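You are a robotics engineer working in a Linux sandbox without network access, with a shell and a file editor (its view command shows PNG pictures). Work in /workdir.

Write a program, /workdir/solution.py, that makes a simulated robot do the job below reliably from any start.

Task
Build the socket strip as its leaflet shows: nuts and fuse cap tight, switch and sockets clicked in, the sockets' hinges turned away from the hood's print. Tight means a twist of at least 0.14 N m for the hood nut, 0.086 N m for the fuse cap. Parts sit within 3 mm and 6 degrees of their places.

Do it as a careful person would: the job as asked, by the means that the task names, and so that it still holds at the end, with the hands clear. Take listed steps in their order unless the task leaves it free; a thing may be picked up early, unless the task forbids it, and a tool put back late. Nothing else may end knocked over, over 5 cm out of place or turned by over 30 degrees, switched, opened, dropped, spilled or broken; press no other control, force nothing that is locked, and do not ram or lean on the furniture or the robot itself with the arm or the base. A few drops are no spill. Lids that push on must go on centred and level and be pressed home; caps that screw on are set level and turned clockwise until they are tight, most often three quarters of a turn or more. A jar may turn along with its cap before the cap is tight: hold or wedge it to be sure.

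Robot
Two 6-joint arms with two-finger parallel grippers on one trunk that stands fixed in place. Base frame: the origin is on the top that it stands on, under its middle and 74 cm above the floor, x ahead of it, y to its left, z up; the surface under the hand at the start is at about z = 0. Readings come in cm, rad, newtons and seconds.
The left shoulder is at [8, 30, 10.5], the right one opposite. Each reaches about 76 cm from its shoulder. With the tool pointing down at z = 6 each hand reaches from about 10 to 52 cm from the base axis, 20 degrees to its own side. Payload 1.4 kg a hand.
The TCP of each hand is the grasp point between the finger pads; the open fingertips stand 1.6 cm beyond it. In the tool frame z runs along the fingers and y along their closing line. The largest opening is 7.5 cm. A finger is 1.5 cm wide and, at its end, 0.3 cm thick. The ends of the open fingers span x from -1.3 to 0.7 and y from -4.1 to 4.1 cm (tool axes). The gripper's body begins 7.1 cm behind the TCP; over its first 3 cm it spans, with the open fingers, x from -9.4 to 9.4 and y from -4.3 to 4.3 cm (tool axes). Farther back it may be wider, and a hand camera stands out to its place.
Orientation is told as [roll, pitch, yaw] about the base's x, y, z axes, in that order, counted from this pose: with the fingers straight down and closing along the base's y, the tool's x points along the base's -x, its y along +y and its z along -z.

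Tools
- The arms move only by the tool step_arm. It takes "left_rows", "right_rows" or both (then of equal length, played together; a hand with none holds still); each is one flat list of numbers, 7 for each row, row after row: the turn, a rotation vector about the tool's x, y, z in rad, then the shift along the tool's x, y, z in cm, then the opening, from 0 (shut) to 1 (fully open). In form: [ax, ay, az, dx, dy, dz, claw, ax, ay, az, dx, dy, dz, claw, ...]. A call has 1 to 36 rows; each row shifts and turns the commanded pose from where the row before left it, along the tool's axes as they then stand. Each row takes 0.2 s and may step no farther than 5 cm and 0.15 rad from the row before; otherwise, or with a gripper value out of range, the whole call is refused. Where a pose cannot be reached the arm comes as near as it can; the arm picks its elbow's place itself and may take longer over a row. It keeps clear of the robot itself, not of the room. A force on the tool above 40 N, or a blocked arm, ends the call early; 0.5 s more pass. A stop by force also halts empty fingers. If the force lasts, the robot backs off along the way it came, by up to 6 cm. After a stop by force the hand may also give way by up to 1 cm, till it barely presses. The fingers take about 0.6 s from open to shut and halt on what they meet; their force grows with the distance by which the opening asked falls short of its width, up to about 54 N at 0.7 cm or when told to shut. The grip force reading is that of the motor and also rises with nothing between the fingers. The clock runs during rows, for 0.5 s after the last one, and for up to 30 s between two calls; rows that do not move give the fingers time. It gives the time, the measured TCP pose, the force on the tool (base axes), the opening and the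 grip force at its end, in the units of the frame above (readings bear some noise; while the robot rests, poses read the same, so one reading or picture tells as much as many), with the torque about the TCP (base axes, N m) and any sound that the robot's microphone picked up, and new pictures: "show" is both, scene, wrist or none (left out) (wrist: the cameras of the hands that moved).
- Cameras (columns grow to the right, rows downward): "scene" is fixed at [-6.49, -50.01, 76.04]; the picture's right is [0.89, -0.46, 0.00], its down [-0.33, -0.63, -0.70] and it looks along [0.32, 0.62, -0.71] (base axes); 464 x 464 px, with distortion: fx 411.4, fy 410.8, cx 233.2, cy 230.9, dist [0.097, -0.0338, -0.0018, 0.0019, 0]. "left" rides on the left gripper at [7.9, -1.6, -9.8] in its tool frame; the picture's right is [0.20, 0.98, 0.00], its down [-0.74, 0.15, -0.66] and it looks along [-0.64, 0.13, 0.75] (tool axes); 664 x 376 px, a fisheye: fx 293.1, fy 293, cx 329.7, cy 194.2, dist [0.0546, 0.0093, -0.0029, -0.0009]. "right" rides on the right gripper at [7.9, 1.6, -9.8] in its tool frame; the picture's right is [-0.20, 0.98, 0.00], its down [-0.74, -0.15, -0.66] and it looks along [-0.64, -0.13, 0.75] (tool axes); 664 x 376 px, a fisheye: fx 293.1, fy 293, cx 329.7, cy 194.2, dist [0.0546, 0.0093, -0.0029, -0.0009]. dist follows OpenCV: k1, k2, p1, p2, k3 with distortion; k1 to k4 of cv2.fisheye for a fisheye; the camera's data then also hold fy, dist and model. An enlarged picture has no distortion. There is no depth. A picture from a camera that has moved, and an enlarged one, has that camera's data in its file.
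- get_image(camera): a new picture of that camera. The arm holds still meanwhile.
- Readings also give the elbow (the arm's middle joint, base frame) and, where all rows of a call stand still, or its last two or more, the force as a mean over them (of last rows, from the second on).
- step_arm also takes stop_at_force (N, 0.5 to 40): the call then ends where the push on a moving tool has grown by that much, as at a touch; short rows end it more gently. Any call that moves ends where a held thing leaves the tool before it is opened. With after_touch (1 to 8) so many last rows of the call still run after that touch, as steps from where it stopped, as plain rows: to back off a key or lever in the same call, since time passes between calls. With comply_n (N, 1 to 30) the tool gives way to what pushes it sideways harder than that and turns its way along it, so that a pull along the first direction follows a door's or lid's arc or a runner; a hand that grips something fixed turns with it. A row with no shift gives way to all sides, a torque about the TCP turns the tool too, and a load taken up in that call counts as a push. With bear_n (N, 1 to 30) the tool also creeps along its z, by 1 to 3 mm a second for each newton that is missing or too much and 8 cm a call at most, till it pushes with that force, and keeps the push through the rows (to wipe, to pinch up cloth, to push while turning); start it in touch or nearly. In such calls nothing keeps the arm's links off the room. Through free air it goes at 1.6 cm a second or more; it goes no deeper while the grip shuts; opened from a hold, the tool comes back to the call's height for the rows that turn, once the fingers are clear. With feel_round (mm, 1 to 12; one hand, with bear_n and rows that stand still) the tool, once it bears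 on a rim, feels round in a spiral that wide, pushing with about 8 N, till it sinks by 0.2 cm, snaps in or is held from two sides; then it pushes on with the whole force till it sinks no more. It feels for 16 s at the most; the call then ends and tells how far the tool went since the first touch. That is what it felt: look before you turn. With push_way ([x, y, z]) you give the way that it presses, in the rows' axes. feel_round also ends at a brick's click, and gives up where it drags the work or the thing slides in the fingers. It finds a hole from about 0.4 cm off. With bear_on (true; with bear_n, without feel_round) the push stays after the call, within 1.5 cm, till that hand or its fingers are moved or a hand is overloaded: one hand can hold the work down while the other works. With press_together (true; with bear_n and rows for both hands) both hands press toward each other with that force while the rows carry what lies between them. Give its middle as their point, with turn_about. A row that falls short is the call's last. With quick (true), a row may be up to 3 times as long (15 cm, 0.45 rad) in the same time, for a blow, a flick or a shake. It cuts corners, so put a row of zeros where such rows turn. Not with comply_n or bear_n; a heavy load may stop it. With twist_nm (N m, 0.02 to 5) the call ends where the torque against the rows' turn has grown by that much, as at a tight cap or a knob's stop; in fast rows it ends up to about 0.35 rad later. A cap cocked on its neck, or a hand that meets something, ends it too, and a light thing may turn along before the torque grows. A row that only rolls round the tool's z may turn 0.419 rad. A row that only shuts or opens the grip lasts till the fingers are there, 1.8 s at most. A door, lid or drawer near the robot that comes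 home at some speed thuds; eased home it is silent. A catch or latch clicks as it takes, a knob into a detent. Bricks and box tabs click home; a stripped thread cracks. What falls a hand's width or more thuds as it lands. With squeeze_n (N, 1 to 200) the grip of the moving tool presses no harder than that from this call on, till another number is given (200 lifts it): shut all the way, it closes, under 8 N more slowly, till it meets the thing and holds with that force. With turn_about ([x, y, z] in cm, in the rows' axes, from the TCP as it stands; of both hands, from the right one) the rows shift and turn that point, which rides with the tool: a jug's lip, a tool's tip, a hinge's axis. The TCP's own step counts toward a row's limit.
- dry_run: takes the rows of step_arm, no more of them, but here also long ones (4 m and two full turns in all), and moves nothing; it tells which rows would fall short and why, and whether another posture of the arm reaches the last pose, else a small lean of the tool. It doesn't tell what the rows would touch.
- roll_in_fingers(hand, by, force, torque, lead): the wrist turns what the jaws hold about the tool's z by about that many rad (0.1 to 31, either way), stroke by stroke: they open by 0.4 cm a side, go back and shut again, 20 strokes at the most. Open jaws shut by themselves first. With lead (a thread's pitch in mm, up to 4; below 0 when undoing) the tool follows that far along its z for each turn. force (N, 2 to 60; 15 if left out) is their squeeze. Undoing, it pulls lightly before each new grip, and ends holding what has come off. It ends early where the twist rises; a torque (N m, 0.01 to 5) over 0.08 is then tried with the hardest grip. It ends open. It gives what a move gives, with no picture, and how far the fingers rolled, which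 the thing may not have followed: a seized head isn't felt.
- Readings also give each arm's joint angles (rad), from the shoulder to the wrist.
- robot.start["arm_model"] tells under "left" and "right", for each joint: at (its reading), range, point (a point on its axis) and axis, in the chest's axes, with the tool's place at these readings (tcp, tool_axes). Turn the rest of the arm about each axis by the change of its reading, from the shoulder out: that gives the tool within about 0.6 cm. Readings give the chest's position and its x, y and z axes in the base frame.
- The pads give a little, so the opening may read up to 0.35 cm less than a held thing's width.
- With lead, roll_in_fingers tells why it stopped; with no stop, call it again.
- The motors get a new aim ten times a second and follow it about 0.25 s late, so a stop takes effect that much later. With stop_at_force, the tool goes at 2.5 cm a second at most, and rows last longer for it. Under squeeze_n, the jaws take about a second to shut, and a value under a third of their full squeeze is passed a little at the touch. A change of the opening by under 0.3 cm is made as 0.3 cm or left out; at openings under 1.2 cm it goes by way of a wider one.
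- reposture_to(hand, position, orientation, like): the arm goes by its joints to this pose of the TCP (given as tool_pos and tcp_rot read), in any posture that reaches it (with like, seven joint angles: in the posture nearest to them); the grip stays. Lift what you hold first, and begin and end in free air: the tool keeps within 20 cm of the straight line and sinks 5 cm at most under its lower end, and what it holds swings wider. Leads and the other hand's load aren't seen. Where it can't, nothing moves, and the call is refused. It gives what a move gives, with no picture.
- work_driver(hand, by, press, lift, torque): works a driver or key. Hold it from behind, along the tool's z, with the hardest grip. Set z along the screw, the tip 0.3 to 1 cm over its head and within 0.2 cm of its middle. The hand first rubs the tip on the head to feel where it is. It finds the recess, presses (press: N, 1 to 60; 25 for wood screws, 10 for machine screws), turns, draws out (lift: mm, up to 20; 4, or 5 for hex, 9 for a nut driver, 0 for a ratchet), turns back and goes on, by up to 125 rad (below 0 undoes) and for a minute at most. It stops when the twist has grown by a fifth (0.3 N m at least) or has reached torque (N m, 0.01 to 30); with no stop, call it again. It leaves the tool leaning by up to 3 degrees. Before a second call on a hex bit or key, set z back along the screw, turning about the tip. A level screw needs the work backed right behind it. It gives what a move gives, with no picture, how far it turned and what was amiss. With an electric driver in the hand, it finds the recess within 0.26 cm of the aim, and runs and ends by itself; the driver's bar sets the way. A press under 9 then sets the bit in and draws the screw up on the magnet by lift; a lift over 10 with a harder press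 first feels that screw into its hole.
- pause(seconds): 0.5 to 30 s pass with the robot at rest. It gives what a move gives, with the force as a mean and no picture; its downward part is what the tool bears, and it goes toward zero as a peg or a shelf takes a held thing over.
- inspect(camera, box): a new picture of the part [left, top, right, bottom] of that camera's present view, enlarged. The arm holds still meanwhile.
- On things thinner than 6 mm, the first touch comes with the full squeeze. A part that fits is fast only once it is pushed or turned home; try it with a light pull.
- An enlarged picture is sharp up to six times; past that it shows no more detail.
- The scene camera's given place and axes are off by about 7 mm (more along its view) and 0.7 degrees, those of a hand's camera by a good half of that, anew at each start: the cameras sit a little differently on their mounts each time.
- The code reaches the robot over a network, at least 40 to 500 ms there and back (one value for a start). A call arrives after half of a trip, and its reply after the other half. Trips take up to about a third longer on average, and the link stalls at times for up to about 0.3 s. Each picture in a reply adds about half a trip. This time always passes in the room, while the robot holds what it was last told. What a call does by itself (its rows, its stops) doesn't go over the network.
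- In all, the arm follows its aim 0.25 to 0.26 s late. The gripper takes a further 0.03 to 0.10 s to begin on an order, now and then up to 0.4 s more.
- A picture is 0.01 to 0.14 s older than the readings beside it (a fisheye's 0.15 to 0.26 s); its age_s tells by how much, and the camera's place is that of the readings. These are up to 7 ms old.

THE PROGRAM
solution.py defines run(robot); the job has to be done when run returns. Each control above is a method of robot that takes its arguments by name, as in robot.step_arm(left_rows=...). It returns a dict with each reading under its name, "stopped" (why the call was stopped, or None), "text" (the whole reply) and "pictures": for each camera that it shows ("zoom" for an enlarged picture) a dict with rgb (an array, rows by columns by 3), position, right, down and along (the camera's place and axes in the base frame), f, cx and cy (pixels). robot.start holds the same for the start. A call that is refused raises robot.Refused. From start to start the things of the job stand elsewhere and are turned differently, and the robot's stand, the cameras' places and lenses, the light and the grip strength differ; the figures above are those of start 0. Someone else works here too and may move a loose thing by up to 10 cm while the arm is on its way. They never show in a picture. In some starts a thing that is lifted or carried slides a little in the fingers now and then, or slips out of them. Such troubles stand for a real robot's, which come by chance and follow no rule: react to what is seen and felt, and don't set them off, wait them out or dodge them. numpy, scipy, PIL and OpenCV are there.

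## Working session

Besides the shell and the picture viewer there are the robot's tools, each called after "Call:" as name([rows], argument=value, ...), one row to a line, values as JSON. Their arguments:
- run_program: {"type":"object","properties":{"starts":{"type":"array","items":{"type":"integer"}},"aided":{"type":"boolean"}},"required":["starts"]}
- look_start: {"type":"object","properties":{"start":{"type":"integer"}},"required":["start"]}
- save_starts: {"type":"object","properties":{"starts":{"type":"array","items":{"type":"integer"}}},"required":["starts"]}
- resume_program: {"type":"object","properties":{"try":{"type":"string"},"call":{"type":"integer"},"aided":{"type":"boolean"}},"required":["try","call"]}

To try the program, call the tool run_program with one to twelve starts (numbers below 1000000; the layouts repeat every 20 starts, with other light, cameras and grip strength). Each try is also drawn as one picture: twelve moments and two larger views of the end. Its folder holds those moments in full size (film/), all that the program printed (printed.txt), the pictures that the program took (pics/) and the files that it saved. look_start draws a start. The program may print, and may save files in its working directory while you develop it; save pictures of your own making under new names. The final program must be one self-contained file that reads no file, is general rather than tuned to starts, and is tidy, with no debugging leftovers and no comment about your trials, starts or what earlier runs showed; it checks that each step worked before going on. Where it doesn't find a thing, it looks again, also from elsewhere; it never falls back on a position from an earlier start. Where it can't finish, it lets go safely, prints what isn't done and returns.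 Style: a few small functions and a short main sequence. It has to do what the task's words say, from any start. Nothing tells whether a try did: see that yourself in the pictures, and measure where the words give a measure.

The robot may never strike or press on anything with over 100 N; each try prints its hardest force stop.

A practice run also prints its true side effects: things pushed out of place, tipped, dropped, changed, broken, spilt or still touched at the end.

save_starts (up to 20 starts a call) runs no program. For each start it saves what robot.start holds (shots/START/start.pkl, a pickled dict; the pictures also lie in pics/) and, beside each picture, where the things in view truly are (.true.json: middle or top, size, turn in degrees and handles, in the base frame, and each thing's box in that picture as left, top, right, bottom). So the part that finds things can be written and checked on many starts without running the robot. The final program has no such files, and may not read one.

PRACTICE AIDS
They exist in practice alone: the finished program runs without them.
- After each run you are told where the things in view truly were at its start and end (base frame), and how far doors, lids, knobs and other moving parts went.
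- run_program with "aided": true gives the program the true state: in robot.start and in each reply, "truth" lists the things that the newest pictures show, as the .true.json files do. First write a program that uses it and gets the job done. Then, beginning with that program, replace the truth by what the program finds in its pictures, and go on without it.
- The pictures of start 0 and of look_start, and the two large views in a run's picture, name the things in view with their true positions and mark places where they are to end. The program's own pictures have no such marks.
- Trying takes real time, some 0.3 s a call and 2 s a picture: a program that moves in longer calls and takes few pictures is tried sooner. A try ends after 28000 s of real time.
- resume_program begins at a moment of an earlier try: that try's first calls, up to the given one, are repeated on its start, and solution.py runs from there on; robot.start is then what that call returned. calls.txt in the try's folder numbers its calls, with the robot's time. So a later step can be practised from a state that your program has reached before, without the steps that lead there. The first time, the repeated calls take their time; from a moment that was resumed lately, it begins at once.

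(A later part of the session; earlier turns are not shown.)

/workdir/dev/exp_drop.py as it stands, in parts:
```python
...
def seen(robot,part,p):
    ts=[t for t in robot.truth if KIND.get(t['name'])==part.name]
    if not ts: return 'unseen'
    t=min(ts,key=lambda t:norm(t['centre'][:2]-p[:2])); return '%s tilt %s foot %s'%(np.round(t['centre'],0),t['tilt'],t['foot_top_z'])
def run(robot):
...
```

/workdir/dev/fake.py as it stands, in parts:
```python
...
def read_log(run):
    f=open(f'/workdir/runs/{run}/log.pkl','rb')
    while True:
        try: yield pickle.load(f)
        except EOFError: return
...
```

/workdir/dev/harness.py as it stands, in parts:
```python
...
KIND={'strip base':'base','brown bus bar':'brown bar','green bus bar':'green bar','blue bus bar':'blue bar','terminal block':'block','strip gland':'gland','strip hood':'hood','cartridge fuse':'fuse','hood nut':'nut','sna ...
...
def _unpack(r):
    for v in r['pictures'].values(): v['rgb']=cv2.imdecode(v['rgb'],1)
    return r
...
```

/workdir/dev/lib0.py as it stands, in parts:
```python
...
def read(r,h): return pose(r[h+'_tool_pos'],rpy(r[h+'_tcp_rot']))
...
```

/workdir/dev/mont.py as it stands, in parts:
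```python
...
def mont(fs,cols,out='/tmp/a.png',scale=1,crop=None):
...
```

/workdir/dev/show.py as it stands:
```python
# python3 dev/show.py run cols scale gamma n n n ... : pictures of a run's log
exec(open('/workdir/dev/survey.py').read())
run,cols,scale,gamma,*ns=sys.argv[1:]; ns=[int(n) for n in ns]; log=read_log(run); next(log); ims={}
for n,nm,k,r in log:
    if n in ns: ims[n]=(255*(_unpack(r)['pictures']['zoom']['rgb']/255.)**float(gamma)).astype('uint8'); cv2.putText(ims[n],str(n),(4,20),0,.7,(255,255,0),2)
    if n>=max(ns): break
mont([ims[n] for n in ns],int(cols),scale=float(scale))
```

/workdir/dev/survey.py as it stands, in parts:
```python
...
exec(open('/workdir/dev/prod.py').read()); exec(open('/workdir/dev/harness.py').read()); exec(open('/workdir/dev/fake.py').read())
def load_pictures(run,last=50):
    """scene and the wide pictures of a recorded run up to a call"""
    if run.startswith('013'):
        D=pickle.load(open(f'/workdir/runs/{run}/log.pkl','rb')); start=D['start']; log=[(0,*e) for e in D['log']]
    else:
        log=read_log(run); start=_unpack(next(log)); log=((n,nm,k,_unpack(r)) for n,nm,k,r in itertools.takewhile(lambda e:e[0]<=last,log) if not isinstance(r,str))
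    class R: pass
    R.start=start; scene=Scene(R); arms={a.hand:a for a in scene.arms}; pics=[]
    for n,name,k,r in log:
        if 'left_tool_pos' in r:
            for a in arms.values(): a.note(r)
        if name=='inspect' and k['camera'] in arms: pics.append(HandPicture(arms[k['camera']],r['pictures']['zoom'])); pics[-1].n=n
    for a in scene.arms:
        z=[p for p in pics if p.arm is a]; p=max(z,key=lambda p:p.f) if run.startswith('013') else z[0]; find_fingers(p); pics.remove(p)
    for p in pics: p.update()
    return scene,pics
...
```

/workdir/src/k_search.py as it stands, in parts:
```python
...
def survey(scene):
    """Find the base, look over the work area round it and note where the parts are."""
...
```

```bash
cd /workdir && head -30 dev/errs.py dev/fits.py dev/moves.py; sed -n '/^\[159\]/,/^\[175\]/p' runs/047_start308/trace.txt | cut -c1-170; echo; sed -n '/^\[145\]/,/^\[161\]/p' runs/047_start310/trace.txt | cut -c1-170
```

```text
==> dev/errs.py <==
# python3 dev/errs.py run first last: fits of things on the table against the truth
exec(open('/workdir/dev/refit.py').read())
def errors(run,a=0,b=1e9):
    seen={}
    for r in unpickle(f'/workdir/runs/{run}/fits.pkl'):
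        if not a<=r['n']<=b or not r['truth']: continue
        nm={'strip':'base','holder':'fuse'}.get(r['name'],r['name'])
        T=[part_frame(t) for t in r['truth'] if KIND.get(t['name'])==nm and (t['centre'][2]<2.1 and nm!='socket' or nm=='base' or nm=='socket' and t['centre'][2]<2)]
        if not T or r['name']=='fuse' or r['prior'][2,3]>.2: continue
        T=flat(min(T,key=lambda F:norm((F-r['frame'])[:2,3])))
        if r['n'] not in seen or r['q']>seen[r['n']][0]['q']: seen[r['n']]=(r,T)
    return list(seen.values())
if __name__=='__main__':
    for r,T in errors(sys.argv[1],int(sys.argv[2]),int(sys.argv[3])):
        t=r['tool']; c=apply(inv(r['frame']),t[:3,3])*[1,0,0] if r['name'] in('base','strip') else np.zeros(3); c=np.clip(c,-15,15)
        print(r['n'],r['hand'][0],r['name'],'q%.2f'%r['q'],'err',(apply(r['frame'],c)-apply(T,c)).round(2),'lean',np.degrees(r['frame'][:2,2]).round(1),'tool',t[:3,3].round(0),'yaw %.0f'%heading(t@DOWN),'z',t[:2,2].round(2),r['why'][:22])

==> dev/fits.py <==
# python3 dev/fits.py run cols scale n n n : overlays side by side in /tmp/a.png
import cv2,numpy as np,sys
run,cols,sc,*ns=sys.argv[1:]; cols=int(cols); ims=[]
for n in ns:
    r=run
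    if ':' in n: r,n=n.split(':'); r=run[:9]+r
    im=cv2.imread(f'/workdir/runs/{r}/fit{int(n):04d}.jpg'); im=cv2.resize(im,None,fx=float(sc),fy=float(sc),interpolation=cv2.INTER_AREA); cv2.putText(im,n,(4,18),0,.6,(0,255,255),2); ims.append(im)
ims+=[ims[0]*0]*(-len(ims)%cols)
cv2.imwrite('/tmp/a.png',np.vstack([np.hstack(ims[i:i+cols]) for i in range(0,len(ims),cols)]))

==> dev/moves.py <==
# python3 dev/moves.py run first last kind: each moving call with the true strip pose, the tool in the strip's frame and the part
exec(open('/workdir/dev/survey.py').read())
run,a,b,kind=sys.argv[1],int(sys.argv[2]),int(sys.argv[3]),sys.argv[4]; log=read_log(run); next(log); base=None; last=None
for n,nm,k,r in log:
    if n>b: break
    if isinstance(r,str): continue
    for t in r.get('truth') or []:
        if t['name']=='strip base': base=t
    if n<a or nm!='step_arm': continue
    h='left' if 'left_rows' in k else 'right'; B=shift(*base['centre'][:2])@spin(z=base['yaw'])
    ps=[(apply(inv(B),t['centre']),t) for t in r.get('truth') or [] if KIND.get(t['name'])==kind]; p=apply(inv(B),r[h+'_tool_pos'])
    print(n,h[0],len(k[h+'_rows'])//7,'%.0fs'%r['t'],'B',*base['centre'][:2],base['yaw'],'T %.2f %.2f %.2f|%.0f %.0f %.0f'%(*p,*np.degrees(r[h+'_tcp_rot'])),'F %.0f %.0f %.0f'%tuple(r[h+'_ft_force']),'Tz',r[h+'_ft_torque'][2],'w',r[h+'_gripper_width'],'STOP' if r['stopped'] else '',
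          *['P %.1f %.1f %.1f|%.0f'%(*q,t['yaw']) for q,t in ps if norm((q-p)[:2])<4])
[159]   fit gland q=0.78 n=336 d=[ 0.24  0.13 -0.04] [-0.8  0.6 -3. ]
[159]   spot gland q=0.78 n=336 (23.2 28.1 -0.0|-123)
[159]   fit gland q=0.78 n=336 d=[ 0.24  0.13 -0.04] [-0.8  0.6 -3. ]
[159]   fit gland q=0.76 n=338 d=[ 0.24  0.14 -0.03] [-0.2  0.4 -3.2]
[159] RES pick gland (23.2 28.1 0.0|-123) left cost 0.8 yaw 180 tilt 0 lean 0 to (32.6 45.2 2.1|-90)
[160] step_arm {'left_rows': 2} t 326.1 [24.38, 29.65, 2.81] F [0.5, 0.1, 0.9] w 4.2 
[161] step_arm {'left_rows': 9} t 328.5 [24.56, 29.76, 2.62] F [-0.8, 0.1, 0.2] w 4.2 
[162] step_arm {'left_rows': 9} t 330.9 [24.43, 29.64, 2.42] F [-2.5, 0.9, -0.9] w 4.2 
[163] step_arm {'left_rows': 1} t 331.7 [24.46, 29.58, 2.51] F [-2.8, 1.8, -2.4] w 4.2 
[164] step_arm {'left_rows': 1, 'squeeze_n': 45} t 333.1 [24.53, 29.57, 2.54] F [-1.8, -0.2, 0.6] w 2.62 
[165] step_arm {'left_rows': 10} t 335.7 [24.68, 29.32, 9.81] F [-0.7, 1.5, -3.3] w 2.62 
[166]   fit gland q=0.80 n=324 d=[0.08 0.03 0.08] [ 1.6 -0.6  0.4]
[166] RES    grip off (+8 +3 -19|+1.6 -0.6 +0.4) w 2.62
[167] step_arm {'left_rows': 13} t 339.2 [33.3, 47.12, 6.08] F [1.2, -0.3, 1.4] w 2.62 
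[168]   fit base q=0.68 n=881 d=[-0.3  -0.13 -0.35] [-0.7  1.2 -0. ]
[168]   fit base q=0.52 n=884 d=[-0.17  0.07  0.07] [-0.2  0.1  0.6]
[168]   fit gland q=0.87 n=247 d=[-0.01  0.01 -0.02] [ 0.4 -0.  -0.3]
[168] RES   sight (+26 +20 +326|-0.7 +0.8 -0.2) base [-0.1  0. ] w 2.62
[169] step_arm {'left_rows': 36} t 348.1 [33.12, 47.31, 4.48] F [-1.1, -0.3, 0.3] w 2.62 
[170] step_arm {'left_rows': 1} t 348.9 [33.13, 47.36, 4.51] F [0.0, 0.1, 0.0] w 2.62 
[170] RES     peck -2 +2 +164 F0
[171]   fit base q=0.68 n=823 d=[-0.   -0.   -0.08] [-0.6  0.5 -0.1]
[171]   fit base q=0.64 n=819 d=[0.07 0.14 0.15] [-0.2  0.   0.3]
[171]   fit gland q=0.83 n=213 d=[-0.01 -0.01 -0.02] [ 0.   0.  -0.3]
[171] RES   sight (-1 -2 +161|-1.3 +2.0 -0.1) base [ 0. -0.] w 2.62
[172] step_arm {'left_rows': 36} t 357.7 [33.49, 47.17, 4.76] F [-1.6, -1.4, 0.6] w 2.62 
[173] step_arm {'left_rows': 1} t 358.5 [33.47, 47.22, 4.76] F [1.5, 1.1, 0.6] w 2.62 
[173] RES     peck +12 +33 +186 F1
[174]   fit base q=0.72 n=794 d=[ 0.09 -0.05  0.  ] [-0.5  0.2  0.2]
[174]   fit base q=0.70 n=798 d=[0.11 0.01 0.08] [-0.3  0.   0.4]
[174]   fit gland q=0.85 n=226 d=[0.01 0.   0.01] [ 0.  -0.1  0.1]
[174] RES   sight (+7 +43 +186|-1.2 +2.1 +0.0) base [-0.  -0.1] w 2.62
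[175] step_arm {'left_rows': 36} t 367.3 [33.03, 47.31, 4.55] F [-5.3, -2.3, -0.4] w 2.62 

[145] step_arm {'left_rows': 4} t 326.3 [33.5, 9.35, 4.94] F [-1.2, 0.9, -1.8] w 3.52 
[145] RES ==== CHECKPOINT gland
[146] dry_run {'left_rows': 14} t None None F None w None every row is in reach
[147] step_arm {'left_rows': 15} t 330.5 [46.39, 30.72, 5.12] F [-0.3, 0.3, 2.0] w 4.22 
[148]   fit gland q=0.72 n=395 d=[-0.11 -0.28 -0.31] [0.  0.5 0.2]
[148]   spot gland q=0.73 n=393 (46.1 28.7 -0.3|-93)
[148]   fit gland q=0.72 n=395 d=[-0.11 -0.28 -0.31] [0.  0.5 0.2]
[148]   fit gland q=0.72 n=390 d=[-0.1  -0.28 -0.31] [0.  0.1 0.2]
[148] RES pick gland (46.2 28.7 0.0|-93) left cost 0.7 yaw 0 tilt 0 lean 0 to (31.7 26.5 2.1|-90)
[149] step_arm {'left_rows': 2} t 332.8 [46.23, 30.94, 2.57] F [-0.3, 0.0, 0.6] w 4.22 
[150] step_arm {'left_rows': 1} t 333.8 [46.14, 30.9, 2.52] F [-3.3, 0.4, -0.3] w 4.22 
[151] step_arm {'left_rows': 1, 'squeeze_n': 45} t 335.1 [46.15, 30.92, 2.53] F [-0.8, 0.2, -0.3] w 2.53 
[152] step_arm {'left_rows': 10} t 337.9 [45.87, 30.94, 9.17] F [0.5, 1.2, -2.5] w 2.53 
[153]   fit gland q=0.31 n=322 d=[ 0.48  0.11 -0.2 ] [-0.1 -0.2 -0.4]
[153]   fit gland q=0.45 n=320 d=[ 0.03 -0.04  0.58] [ 3.2 -1.3 -2.3]
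[153] RES    grip off (-1 -4 +38|+3.2 -1.3 -2.3) w 2.53
[154] step_arm {'left_rows': 11} t 341.5 [31.61, 28.7, 4.9] F [0.8, 0.3, 1.3] w 2.53 
[155]   fit base q=0.59 n=569 d=[ 0.09 -0.09 -0.16] [-0.2  0.2 -0.3]
[155]   fit base q=0.59 n=564 d=[ 0.11 -0.08 -0.16] [-0.1  0.  -0.3]
[155]   fit gland q=0.28 n=259 d=[ 0.04 -0.02 -0.01] [ 0.  -0.2 -0.4]
[156]   fit gland q=0.30 n=309 d=[ 0.02 -0.    0.01] [ 0.  -0.2  0.3]
[156]   fit gland q=0.32 n=309 d=[-0.11 -0.02  0.26] [ 4.7 -0.1 -3.1]
[156] RES   sight (-11 +0 +280|-0.1 -0.4 +0.2) base [-0. -0.] w 2.53
[157] step_arm {'left_rows': 36} t 351.5 [31.46, 28.47, 3.56] F [-1.9, 0.3, 2.9] w 2.53 
[158] step_arm {'left_rows': 1} t 352.5 [31.47, 28.52, 3.56] F [-1.6, -0.4, 2.5] w 2.53 
[158] RES     peck +5 -16 +144 F2
[159]   fit base q=0.61 n=564 d=[ 0.02  0.06 -0.07] [ 0.  -0.   0.1]
[159]   fit base q=0.60 n=550 d=[ 0.01  0.07 -0.07] [ 0.  -0.   0.1]
[159]   fit gland q=0.30 n=242 d=[ 0.03  0.01 -0.  ] [-0.   0.3  0.5]
[160]   fit gland q=0.31 n=308 d=[ 0.05  0.01 -0.1 ] [-0.   1.   0.4]
[160]   fit gland q=0.31 n=308 d=[ 0.03  0.   -0.16] [-0.7  2.4  0.6]
[160] RES   sight (+11 -18 +145|-0.1 +0.2 -0.1) base [0. 0.] w 2.53
[161] step_arm {'left_rows': 13} t 357.8 [31.48, 28.54, 3.55] F [0.9, 0.0, 5.6] w 2.53 
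```

```bash
cd /workdir && export OMP_NUM_THREADS=1; python3 dev/fits.py 047_start308 3 0.75 166 171 174 310:148 310:153 310:156; cp /tmp/a.png /tmp/a1.png; python3 dev/show.py 047_start310 3 0.75 0.5 148 153 156 160 184 195; cp /tmp/a.png /tmp/a2.png
```

```text
(no output)
```

View /tmp/a1.png

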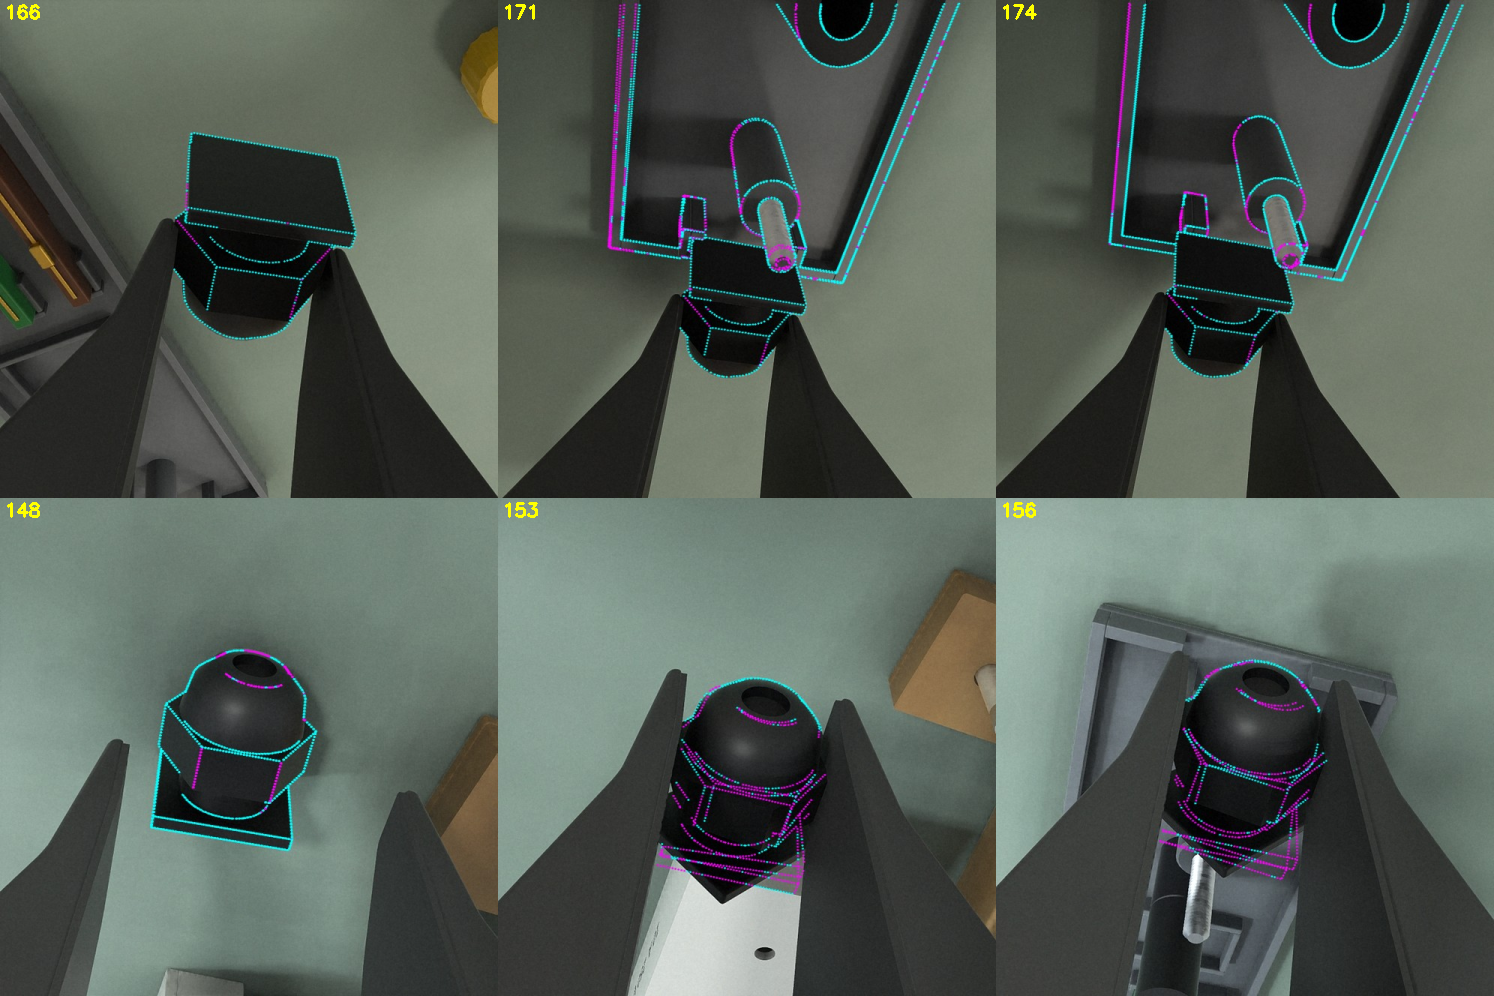

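View /tmp/a2.png

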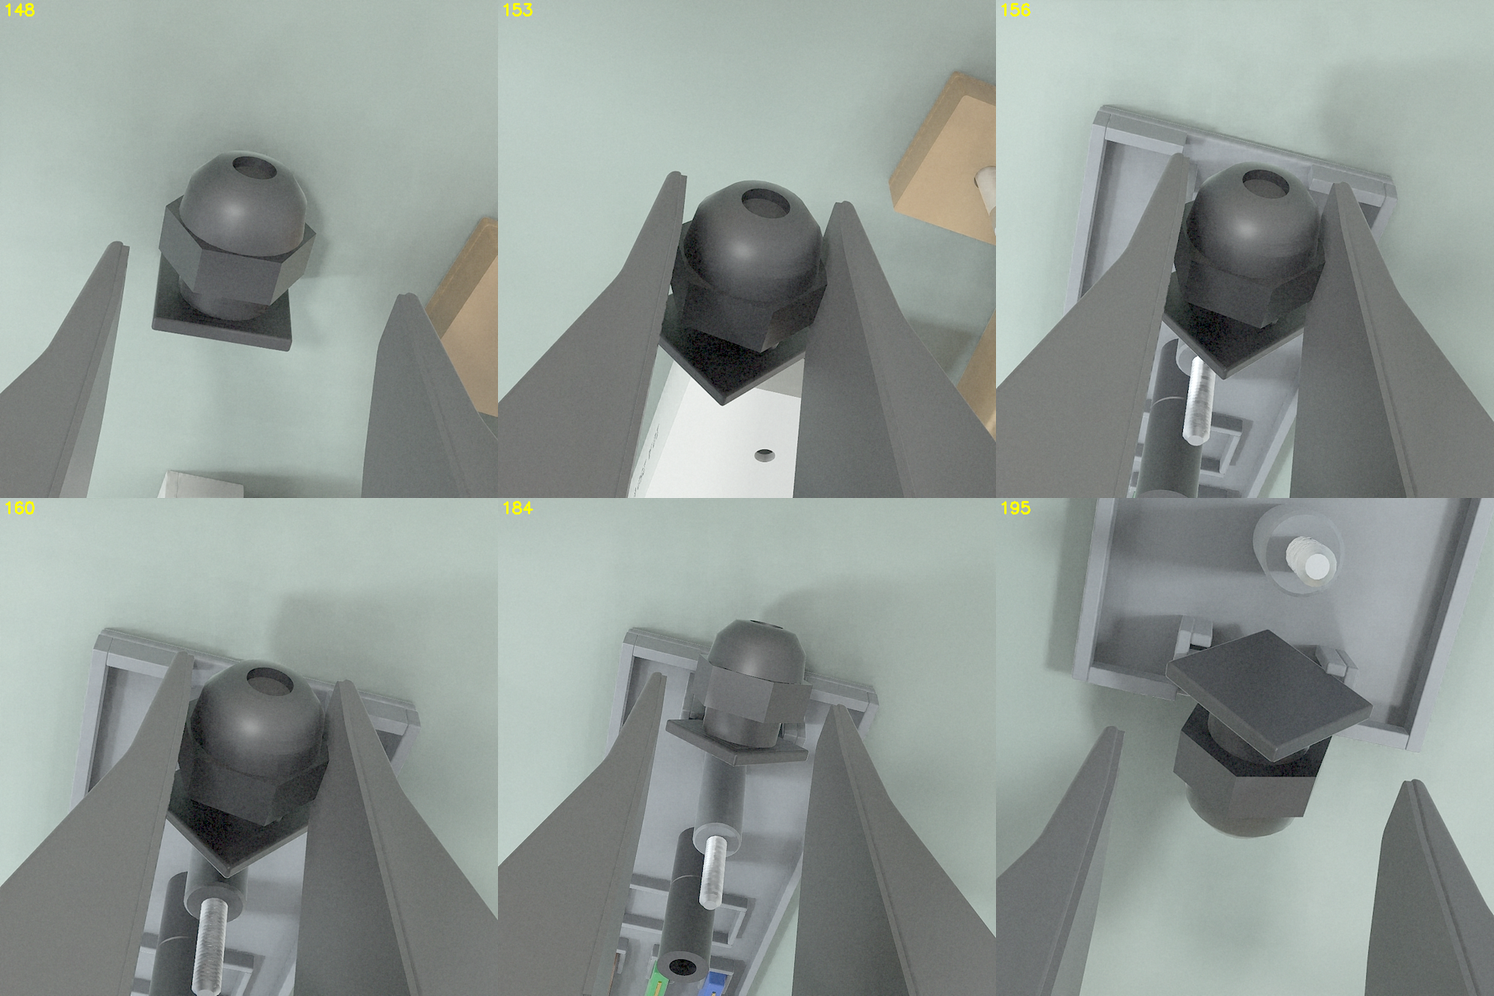

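```bash
cd /workdir && export OMP_NUM_THREADS=1; python3 dev/moves.py 047_start308 165 192 gland | cut -c1-150; for r in runs/047_* runs/044_* runs/040_*; do echo "${r#runs/} $(sed -n '/CHECKPOINT gland/,/CHECKPOINT block/p' $r/res.txt | head -40 | grep -E 'pick|grip off|peck|FAIL' | sed -E 's/\[[0-9]+ [0-9]+s\] +//; s/pick gland.* yaw ([0-9]+) tilt (-?[0-9]+) lean (-?[0-9]+).*/P\1,\2,\3/; s/grip off //; s/peck +([-+][0-9]+) ([-+][0-9]+) \+?(-?[0-9]+) F.*/\3/' | tr '\n' ' ' | cut -c1-190)"; done
```

```text
165 l 10 336s B 32.9 30.1 -90.0 T 0.78 -8.22 9.81|5 -3 60 F -1 2 -3 Tz -0.05 w 2.62  P 1.1 -8.7 8.5|147
167 l 13 339s B 32.9 30.1 -90.0 T -17.02 0.40 6.08|3 -4 94 F 1 -0 1 Tz 0.03 w 2.62  P -16.1 0.2 4.7|180
169 l 36 348s B 32.9 30.1 -90.0 T -17.21 0.22 4.48|3 -5 94 F -1 -0 0 Tz 0.03 w 2.62  P -16.3 -0.1 3.1|-180
170 l 1 349s B 32.9 30.1 -90.0 T -17.26 0.23 4.51|3 -5 94 F 0 0 0 Tz 0.0 w 2.62  P -16.3 -0.1 3.1|-180
172 l 36 358s B 32.8 30.1 -90.0 T -17.07 0.69 4.76|3 -5 94 F -2 -1 1 Tz 0.01 w 2.62  P -16.3 0.4 3.4|-180
173 l 1 358s B 32.8 30.1 -90.0 T -17.12 0.67 4.76|3 -5 94 F 2 1 1 Tz -0.03 w 2.62  P -16.3 0.4 3.4|-180
175 l 36 367s B 32.8 30.1 -90.0 T -17.21 0.23 4.55|3 -5 94 F -5 -2 -0 Tz -0.01 w 2.62  P -16.4 -0.1 3.1|-180
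176 l 1 368s B 32.8 30.1 -90.0 T -17.24 0.26 4.50|3 -5 94 F -1 -0 -0 Tz -0.04 w 2.62  P -16.4 -0.1 3.1|-180
178 l 36 377s B 32.8 30.1 -90.0 T -17.18 0.53 4.74|3 -5 94 F -4 -1 1 Tz -0.11 w 2.62  P -16.4 0.2 3.4|-179
179 l 1 378s B 32.8 30.1 -90.0 T -17.25 0.51 4.77|3 -5 94 F 2 1 1 Tz -0.02 w 2.62  P -16.4 0.2 3.4|-179
181 l 36 386s B 32.8 30.1 -90.0 T -17.04 0.17 4.75|4 -5 94 F -3 -2 0 Tz 0.0 w 2.62  P -16.2 -0.1 3.4|-180
182 l 1 387s B 32.8 30.1 -90.0 T -17.08 0.21 4.77|3 -5 94 F 2 1 1 Tz -0.04 w 2.62  P -16.2 -0.1 3.4|-180
184 l 36 396s B 32.8 30.1 -90.0 T -17.08 0.56 4.74|3 -5 94 F 0 -1 3 Tz 0.02 w 2.62  P -16.2 0.3 3.3|-180
185 l 1 397s B 32.8 30.1 -90.0 T -17.11 0.54 4.76|3 -5 94 F 1 1 2 Tz 0.0 w 2.62  P -16.2 0.3 3.3|-180
187 l 36 406s B 32.8 30.1 -90.0 T -17.11 0.19 4.47|4 -5 94 F -5 -2 -1 Tz -0.1 w 2.62  P -16.3 -0.1 3.1|-179
188 l 1 407s B 32.8 30.1 -90.0 T -17.16 0.19 4.51|4 -5 94 F -0 1 -0 Tz -0.01 w 2.62  P -16.3 -0.1 3.1|-179
190 l 36 415s B 32.8 30.1 -90.0 T -17.10 0.52 4.71|3 -5 94 F -1 1 2 Tz -0.03 w 2.62  P -16.3 0.2 3.3|-179
191 l 1 416s B 32.8 30.1 -90.0 T -17.15 0.52 4.74|3 -4 94 F 4 2 3 Tz 0.06 w 2.62  P -16.3 0.2 3.3|-179
047_start302 P0,0,0 (-22 -1 -9|+0.4 +0.9 -0.4) w 2.63 87 41 1 
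047_start303 P180,10,0 (+6 -1 +4|-0.3 +1.0 +0.1) w 2.64 P180,0,0 (+0 +0 +5|-0.3 +0.3 +0.2) w 2.64 87 30 -6 
047_start306 P0,0,0 (-16 +1 +13|+0.7 +1.1 -0.2) w 2.64 87 26 2 
047_start308 P180,0,8 (-10 -8 -29|-0.7 +4.0 +0.2) w 2.59 P180,0,0 (+8 +3 -19|+1.6 -0.6 +0.4) w 2.62 164 186 162 189 186 188 162 184 FAILURE the gland does not enter its seat 189 189 184 189 185 186 156 
047_start309 P180,0,0 (-8 -0 +6|+0.5 +2.0 -0.3) w 2.64 103 44 -8 
047_start310 P0,0,0 (-1 -4 +38|+3.2 -1.3 -2.3) w 2.53 144 145 145 144 144 144 142 144 141 140 113 107 106 107 106 105 109 105 105 106 104 FAILURE the gland has not gone home P180,0,0 FAILURE the gland is
047_start313 P0,-30,-8 (+28 -25 +2|-0.0 +0.9 -4.1) w 2.63 P180,0,0 (-14 +0 +3|-0.3 +0.8 +0.0) w 2.63 86 20 -10 
047_start314 P0,0,0 (+4 -3 +3|+0.3 +0.7 -0.6) w 2.63 98 44 0 
047_start315 P0,0,0 (-1 +4 +32|-0.0 +1.1 +0.7) w 2.64 85 24 14 
047_start316 P0,0,0 (-16 -3 +17|+0.5 +1.8 -0.7) w 2.65 98 40 -5 
047_start317 P180,0,0 (-13 +0 -5|+0.1 +0.4 -0.3) w 2.62 94 36 -9 
047_start318 P0,0,0 (-3 +0 +23|-0.4 +0.7 -0.2) w 2.65 93 33 -2 
044_start240 P0,0,0 (-20 -3 +4|-0.3 +1.7 -0.6) w 2.65 90 38 -5 
044_start241 P180,0,0 (-8 -1 +12|-1.3 +0.7 +0.0) w 2.62 91 29 -8 
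044_start244 P0,0,0 (+2 +1 -1|+0.1 +0.8 -0.2) w 2.62 98 43 -5 
044_start245 P180,0,0 (-12 +2 +9|+0.2 +0.4 +0.3) w 2.64 87 29 -5 
044_start247 P180,0,0 (-8 +1 -7|+0.3 +0.0 +0.0) w 2.63 75 1 
044_start248 P180,0,16 (+8 -9 +20|+0.9 +0.2 -0.0) w 2.54 P180,0,0 (-13 -1 -21|-0.9 +0.2 -0.2) w 2.64 88 30 -4 
044_start249 P180,0,0 (-11 -1 +40|-1.1 +0.8 +0.2) w 2.63 96 26 23 21 21 22 19 
044_start251 P180,10,0 (-8 -1 -10|+0.6 +0.4 -0.4) w 2.64 P180,0,0 (-2 -1 -15|-0.3 -0.7 -0.0) w 2.64 90 30 -3 
044_start252 P0,-20,0 (-5 -1 +25|+0.7 +0.0 +0.2) w 2.66 P180,0,0 (+14 +2 +11|+0.2 -2.8 -0.4) w 2.62 103 41 -7 
044_start253 P0,-10,-8 (-7 -12 +3|+0.8 +1.6 -2.8) w 2.62 P180,0,0 (-6 -0 +3|-0.9 -0.2 +0.2) w 2.62 96 52 -1 
044_start255 P0,0,0 (-26 -1 +27|-0.0 +0.7 -0.3) w 2.65 96 42 31 31 31 30 32 30 32 30 31 32 
044_start259 P180,20,0 (-1 -1 +10|-0.8 +1.3 +0.4) w 2.63 P180,0,0 (-10 -1 -3|-0.6 +0.4 +0.0) w 2.63 99 38 -5 
040_start202 P0,0,0 (-13 -3 -6|+0.1 +1.2 -0.3) w 2.63 93 37 -4 
040_start203 P180,0,0 FAILURE the left hand does not get to its grip P0,-15,0 (-2 -1 +31|+0.4 -1.5 -0.1) w 2.66 P0,0,0 (-14 -1 +26|+0.3 -1.4 -0.3) w 2.66 96 33 11 
040_start206 P0,0,0 (+13 +1 +2|+0.1 +0.5 +0.4) w 2.64 88 29 -5 
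040_start209 P0,0,8 (-5 +4 +8|+0.2 -1.4 -0.4) w 2.61 P180,0,0 (-3 -0 -8|-0.1 -0.2 -0.0) w 2.61 97 31 -11 
040_start210 P0,0,0 (-11 -3 +10|-0.0 +1.7 -0.7) w 2.64 87 26 -4 
040_start211 P180,20,0 (-17 +0 +4|-0.9 +1.4 +0.7) w 2.63 P180,0,0 (+14 +1 +21|-0.3 +0.2 +0.3) w 2.63 170 175 101 27 -1 
040_start213 P0,-15,0 (-21 -2 +23|-0.1 +2.1 -0.3) w 2.64 FAILURE the arm was stopped on its way 96 64 64 63 64 62 60 62 64 63 62 62 
040_start214 P0,0,0 (-8 -2 +12|+1.0 +0.4 -0.8) w 2.63 92 22 -4 
040_start215 
040_start216 P0,0,0 (-5 -4 +3|+0.1 +0.7 -1.5) w 2.65 86 16 
040_start217 P180,0,0 (-7 +1 -1|+0.6 +0.3 -0.1) w 2.62 87 31 -4 
040_start218 P0,0,0 (-27 -0 +44|-0.6 +0.1 +0.3) w 2.65 182 101 43 37 36 37 35 35 37 37 36 36 36 
```

```bash
cd /workdir && export OMP_NUM_THREADS=1; cat > /tmp/t.py <<'E'
exec(open('/workdir/dev/survey.py').read())
log=read_log('047_start308'); next(log); ims=[]
for n,nm,k,r in log:
    if n in(171,174,183,220):
        im=_unpack(r)['pictures']['zoom']['rgb'][220:480,200:480]; im=cv2.resize((255*np.clip(im/130,0,1)**.6).astype('uint8'),None,fx=2.6,fy=2.6,interpolation=cv2.INTER_CUBIC); cv2.putText(im,str(n),(4,20),0,.7,(255,255,0),2); ims.append(im)
    if n in(169,170): print([ (t['name'],t['centre'],t['yaw'],t.get('tilt'),t.get('foot_top_z')) for t in r['truth'] if 'gland' in t['name'] or 'strip base' in t['name']])
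    if n>220: break
mont(ims,2,scale=1)
E
python3 /tmp/t.py
```

```text
[('strip base', [32.9, 30.1, 2.9], -90.0, 0, [0.0, 5.8]), ('strip gland', [32.8, 46.4, 3.1], -180.0, 2, [1.8, 4.3])]
[('strip base', [32.9, 30.1, 2.9], -90.0, 0, [0.0, 5.8]), ('strip gland', [32.8, 46.4, 3.1], -180.0, 2, [1.8, 4.3])]
```

View /tmp/a.png

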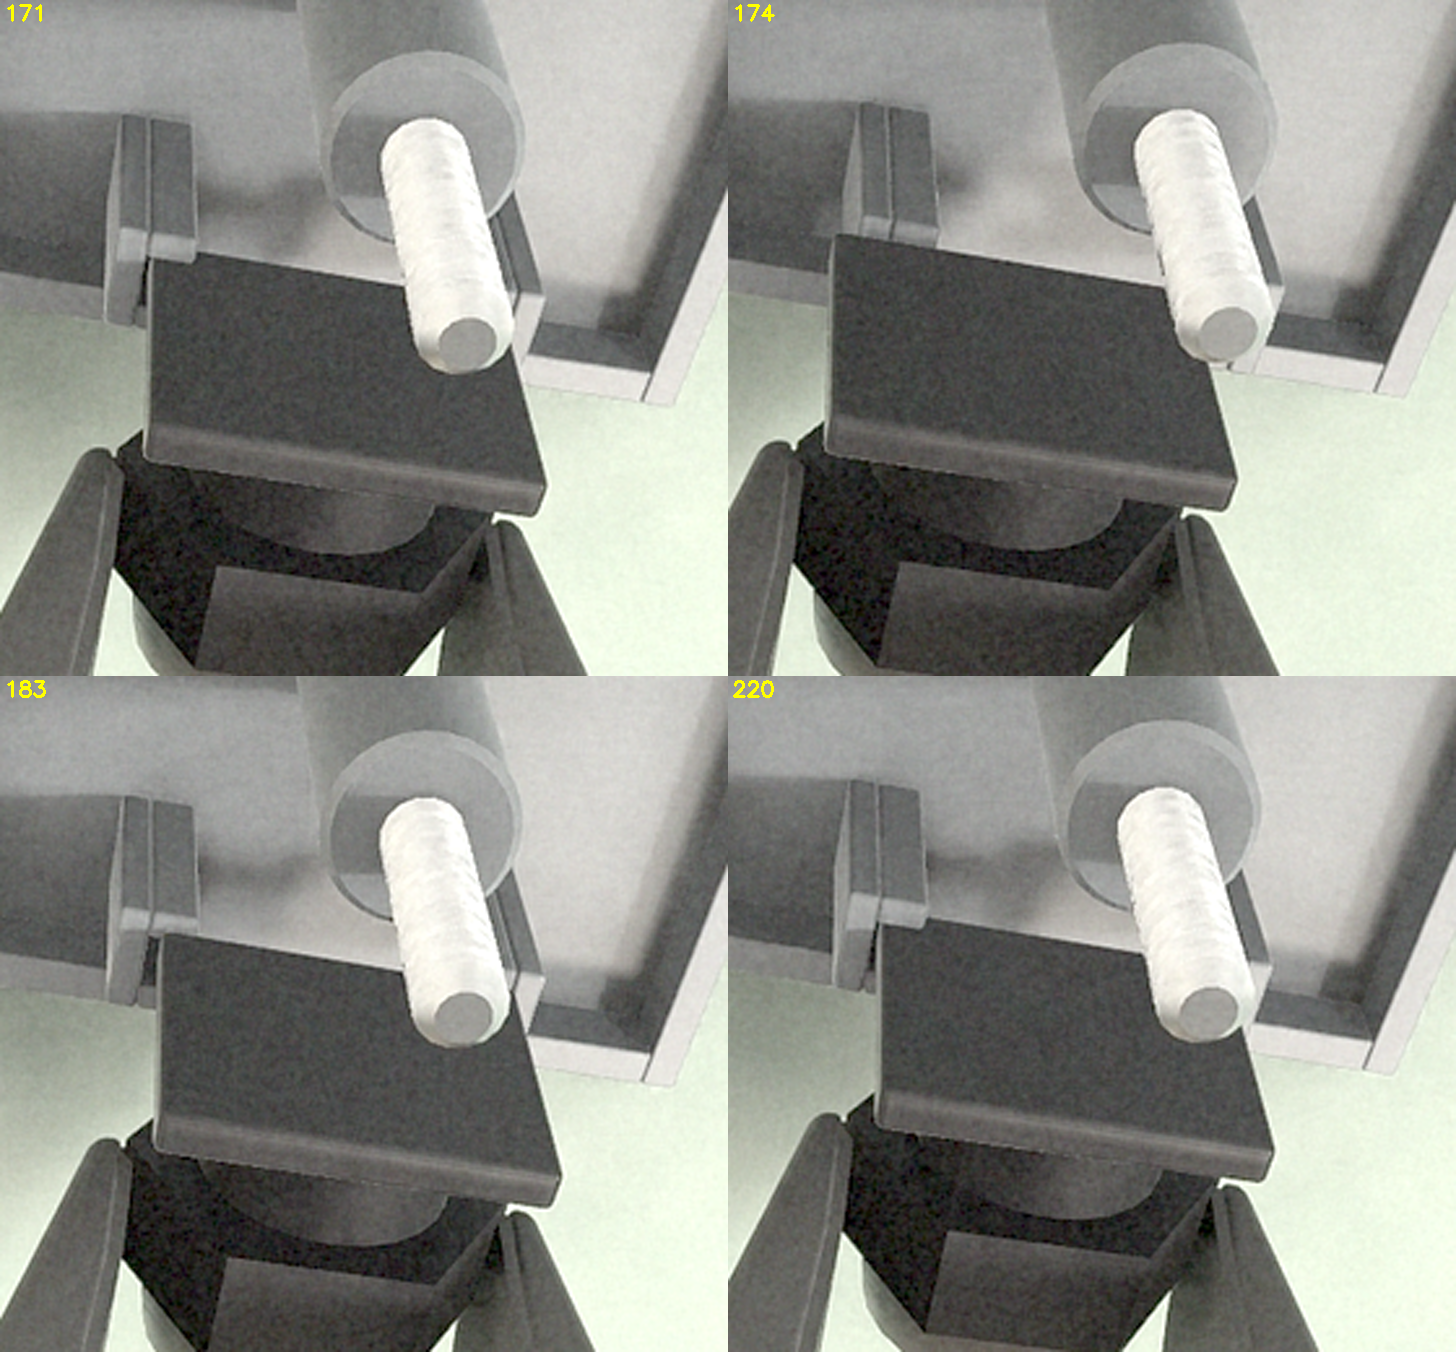

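```bash
cd /workdir && export OMP_NUM_THREADS=1; cat > /tmp/t.py <<'E'
exec(open('/workdir/dev/survey.py').read())
run,a,b,kind=sys.argv[1],int(sys.argv[2]),int(sys.argv[3]),sys.argv[4]
log=read_log(run); next(log); ims=[]
for n,nm,k,r in log:
    if n>b: break
    if n<a or isinstance(r,str) or nm!='step_arm': continue
    h='left' if 'left_rows' in k else 'right'
    print(n,h[0],len(k[h+'_rows'])//7,r[h+'_tool_pos'],np.degrees(r[h+'_tcp_rot']).round(),'F',r[h+'_ft_force'],'w',r[h+'_gripper_width'],[(t['centre'],t['yaw'],t.get('tilt')) for t in r['truth'] if KIND.get(t['name'])==kind])
E
cp /tmp/t.py dev/track.py; python3 dev/track.py 047_start308 226 240 gland; python3 dev/track.py 047_start310 147 153 gland;  python3 dev/track.py 047_start310 194 213 gland; python3 dev/show.py 047_start308 3 0.6 0.5 236 273 276
```

```text
227 l 17 [33.36, 29.71, 15.94] [4. 0. 5.] F [0.3, 0.6, -1.4] w 2.62 [([33.0, 29.8, 14.6], 91.0, 3)]
229 l 16 [18.21, 49.08, 4.63] [  5.   2. -26.] F [-0.2, 0.8, 1.7] w 2.62 [([18.4, 48.8, 3.0], 60.0, 3)]
230 l 12 [18.32, 49.22, 3.95] [  6.   2. -26.] F [1.6, -0.8, 0.3] w 2.62 [([18.5, 49.0, 2.3], 60.0, 3)]
231 l 1 [18.34, 48.81, 4.46] [  6.   4. -26.] F [-0.8, 1.3, -2.7] w 2.62 [([18.4, 48.6, 2.8], 60.0, 5)]
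232 l 1 [18.42, 48.91, 4.55] [  6.   4. -26.] F [-0.7, -0.3, -2.7] w 3.43 [([15.9, 50.2, 1.5], 60.0, 90)]
233 l 7 [18.52, 48.62, 7.1] [  7.   5. -26.] F [-0.2, -0.3, -2.1] w 3.43 [([15.9, 50.2, 1.5], 60.0, 90)]
235 l 9 [18.4, 49.19, 6.09] [  3.   3. -26.] F [1.1, -0.1, 2.0] w 4.13 [([15.9, 50.2, 1.5], 60.0, 90)]
238 l 9 [21.75, 46.03, 15.54] [  4.  17. -36.] F [-3.7, 0.2, -2.2] w 7.49 [([15.9, 50.2, 1.5], 60.0, 90)]
147 l 15 [46.39, 30.72, 5.12] [ -1.  -1. -92.] F [-0.3, 0.3, 2.0] w 4.22 [([46.2, 30.1, 1.2], 177.0, 0)]
149 l 2 [46.23, 30.94, 2.57] [ -1.  -1. -91.] F [-0.3, 0.0, 0.6] w 4.22 [([46.2, 30.1, 1.2], 177.0, 0)]
150 l 1 [46.14, 30.9, 2.52] [ -1.  -1. -91.] F [-3.3, 0.4, -0.3] w 4.22 [([46.2, 30.1, 1.2], 177.0, 0)]
151 l 1 [46.15, 30.92, 2.53] [ -1.  -1. -91.] F [-0.8, 0.2, -0.3] w 2.53 [([46.2, 30.0, 1.9], 178.0, 44)]
152 l 10 [45.87, 30.94, 9.17] [ -2.  -1. -91.] F [0.5, 1.2, -2.5] w 2.53 [([45.9, 30.1, 8.5], 178.0, 45)]
196 l 2 [31.56, 28.91, 3.0] [-1. 19. 95.] F [0.5, -0.1, 2.7] w 4.19 [([31.4, 28.1, 2.1], 162.0, 48)]
197 l 1 [31.51, 28.87, 2.96] [-1. 19. 95.] F [-0.3, -0.5, -0.8] w 4.19 [([31.4, 28.1, 2.1], 162.0, 48)]
198 l 1 [31.49, 28.86, 2.97] [-1. 19. 95.] F [-0.9, -0.9, -0.6] w 2.54 [([31.4, 28.1, 2.1], 162.0, 48)]
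199 l 7 [31.24, 28.76, 4.64] [ 0. 19. 95.] F [-1.1, -0.1, -1.5] w 2.54 [([31.2, 28.1, 3.8], 162.0, 48)]
200 l 9 [30.91, 28.64, 9.74] [ 1. 19. 95.] F [0.1, -0.8, -2.0] w 2.54 [([30.8, 27.9, 8.8], 161.0, 49)]
203 l 36 [27.84, 10.46, 14.36] [   0.   14. -158.] F [-0.6, 2.0, -1.6] w 2.54 [([28.4, 10.3, 13.6], -89.0, 49)]
204 l 1 [27.84, 10.45, 14.36] [   0.   14. -158.] F [0.4, 1.6, -1.2] w 2.54 [([28.4, 10.3, 13.6], -89.0, 49)]
206 l 14 [16.48, -3.33, 3.44] [  -1.   -0. -119.] F [-0.8, 0.2, 0.6] w 2.54 [([16.7, -3.3, 1.9], -36.0, 47)]
207 l 6 [16.53, -3.6, 3.1] [  -0.   -1. -118.] F [-0.2, -1.1, 3.1] w 2.54 [([16.8, -3.5, 1.6], -36.0, 47)]
208 l 1 [16.52, -3.59, 3.13] [  -0.   -1. -118.] F [0.1, -1.9, 0.8] w 2.54 [([16.8, -3.5, 1.6], -36.0, 47)]
209 l 1 [16.51, -3.59, 3.13] [  -0.   -1. -118.] F [0.7, -1.3, 0.6] w 3.34 [([16.4, -3.6, 1.3], -52.0, 61)]
210 l 8 [16.4, -3.25, 4.98] [  -1.   -0. -118.] F [-0.8, 1.0, -1.7] w 3.34 [([16.4, -3.6, 1.3], -53.0, 62)]
212 l 10 [16.48, -3.57, 4.95] [  -1.   -0. -118.] F [0.1, -2.7, 1.8] w 4.14 [([16.4, -3.6, 1.3], -53.0, 62)]
```

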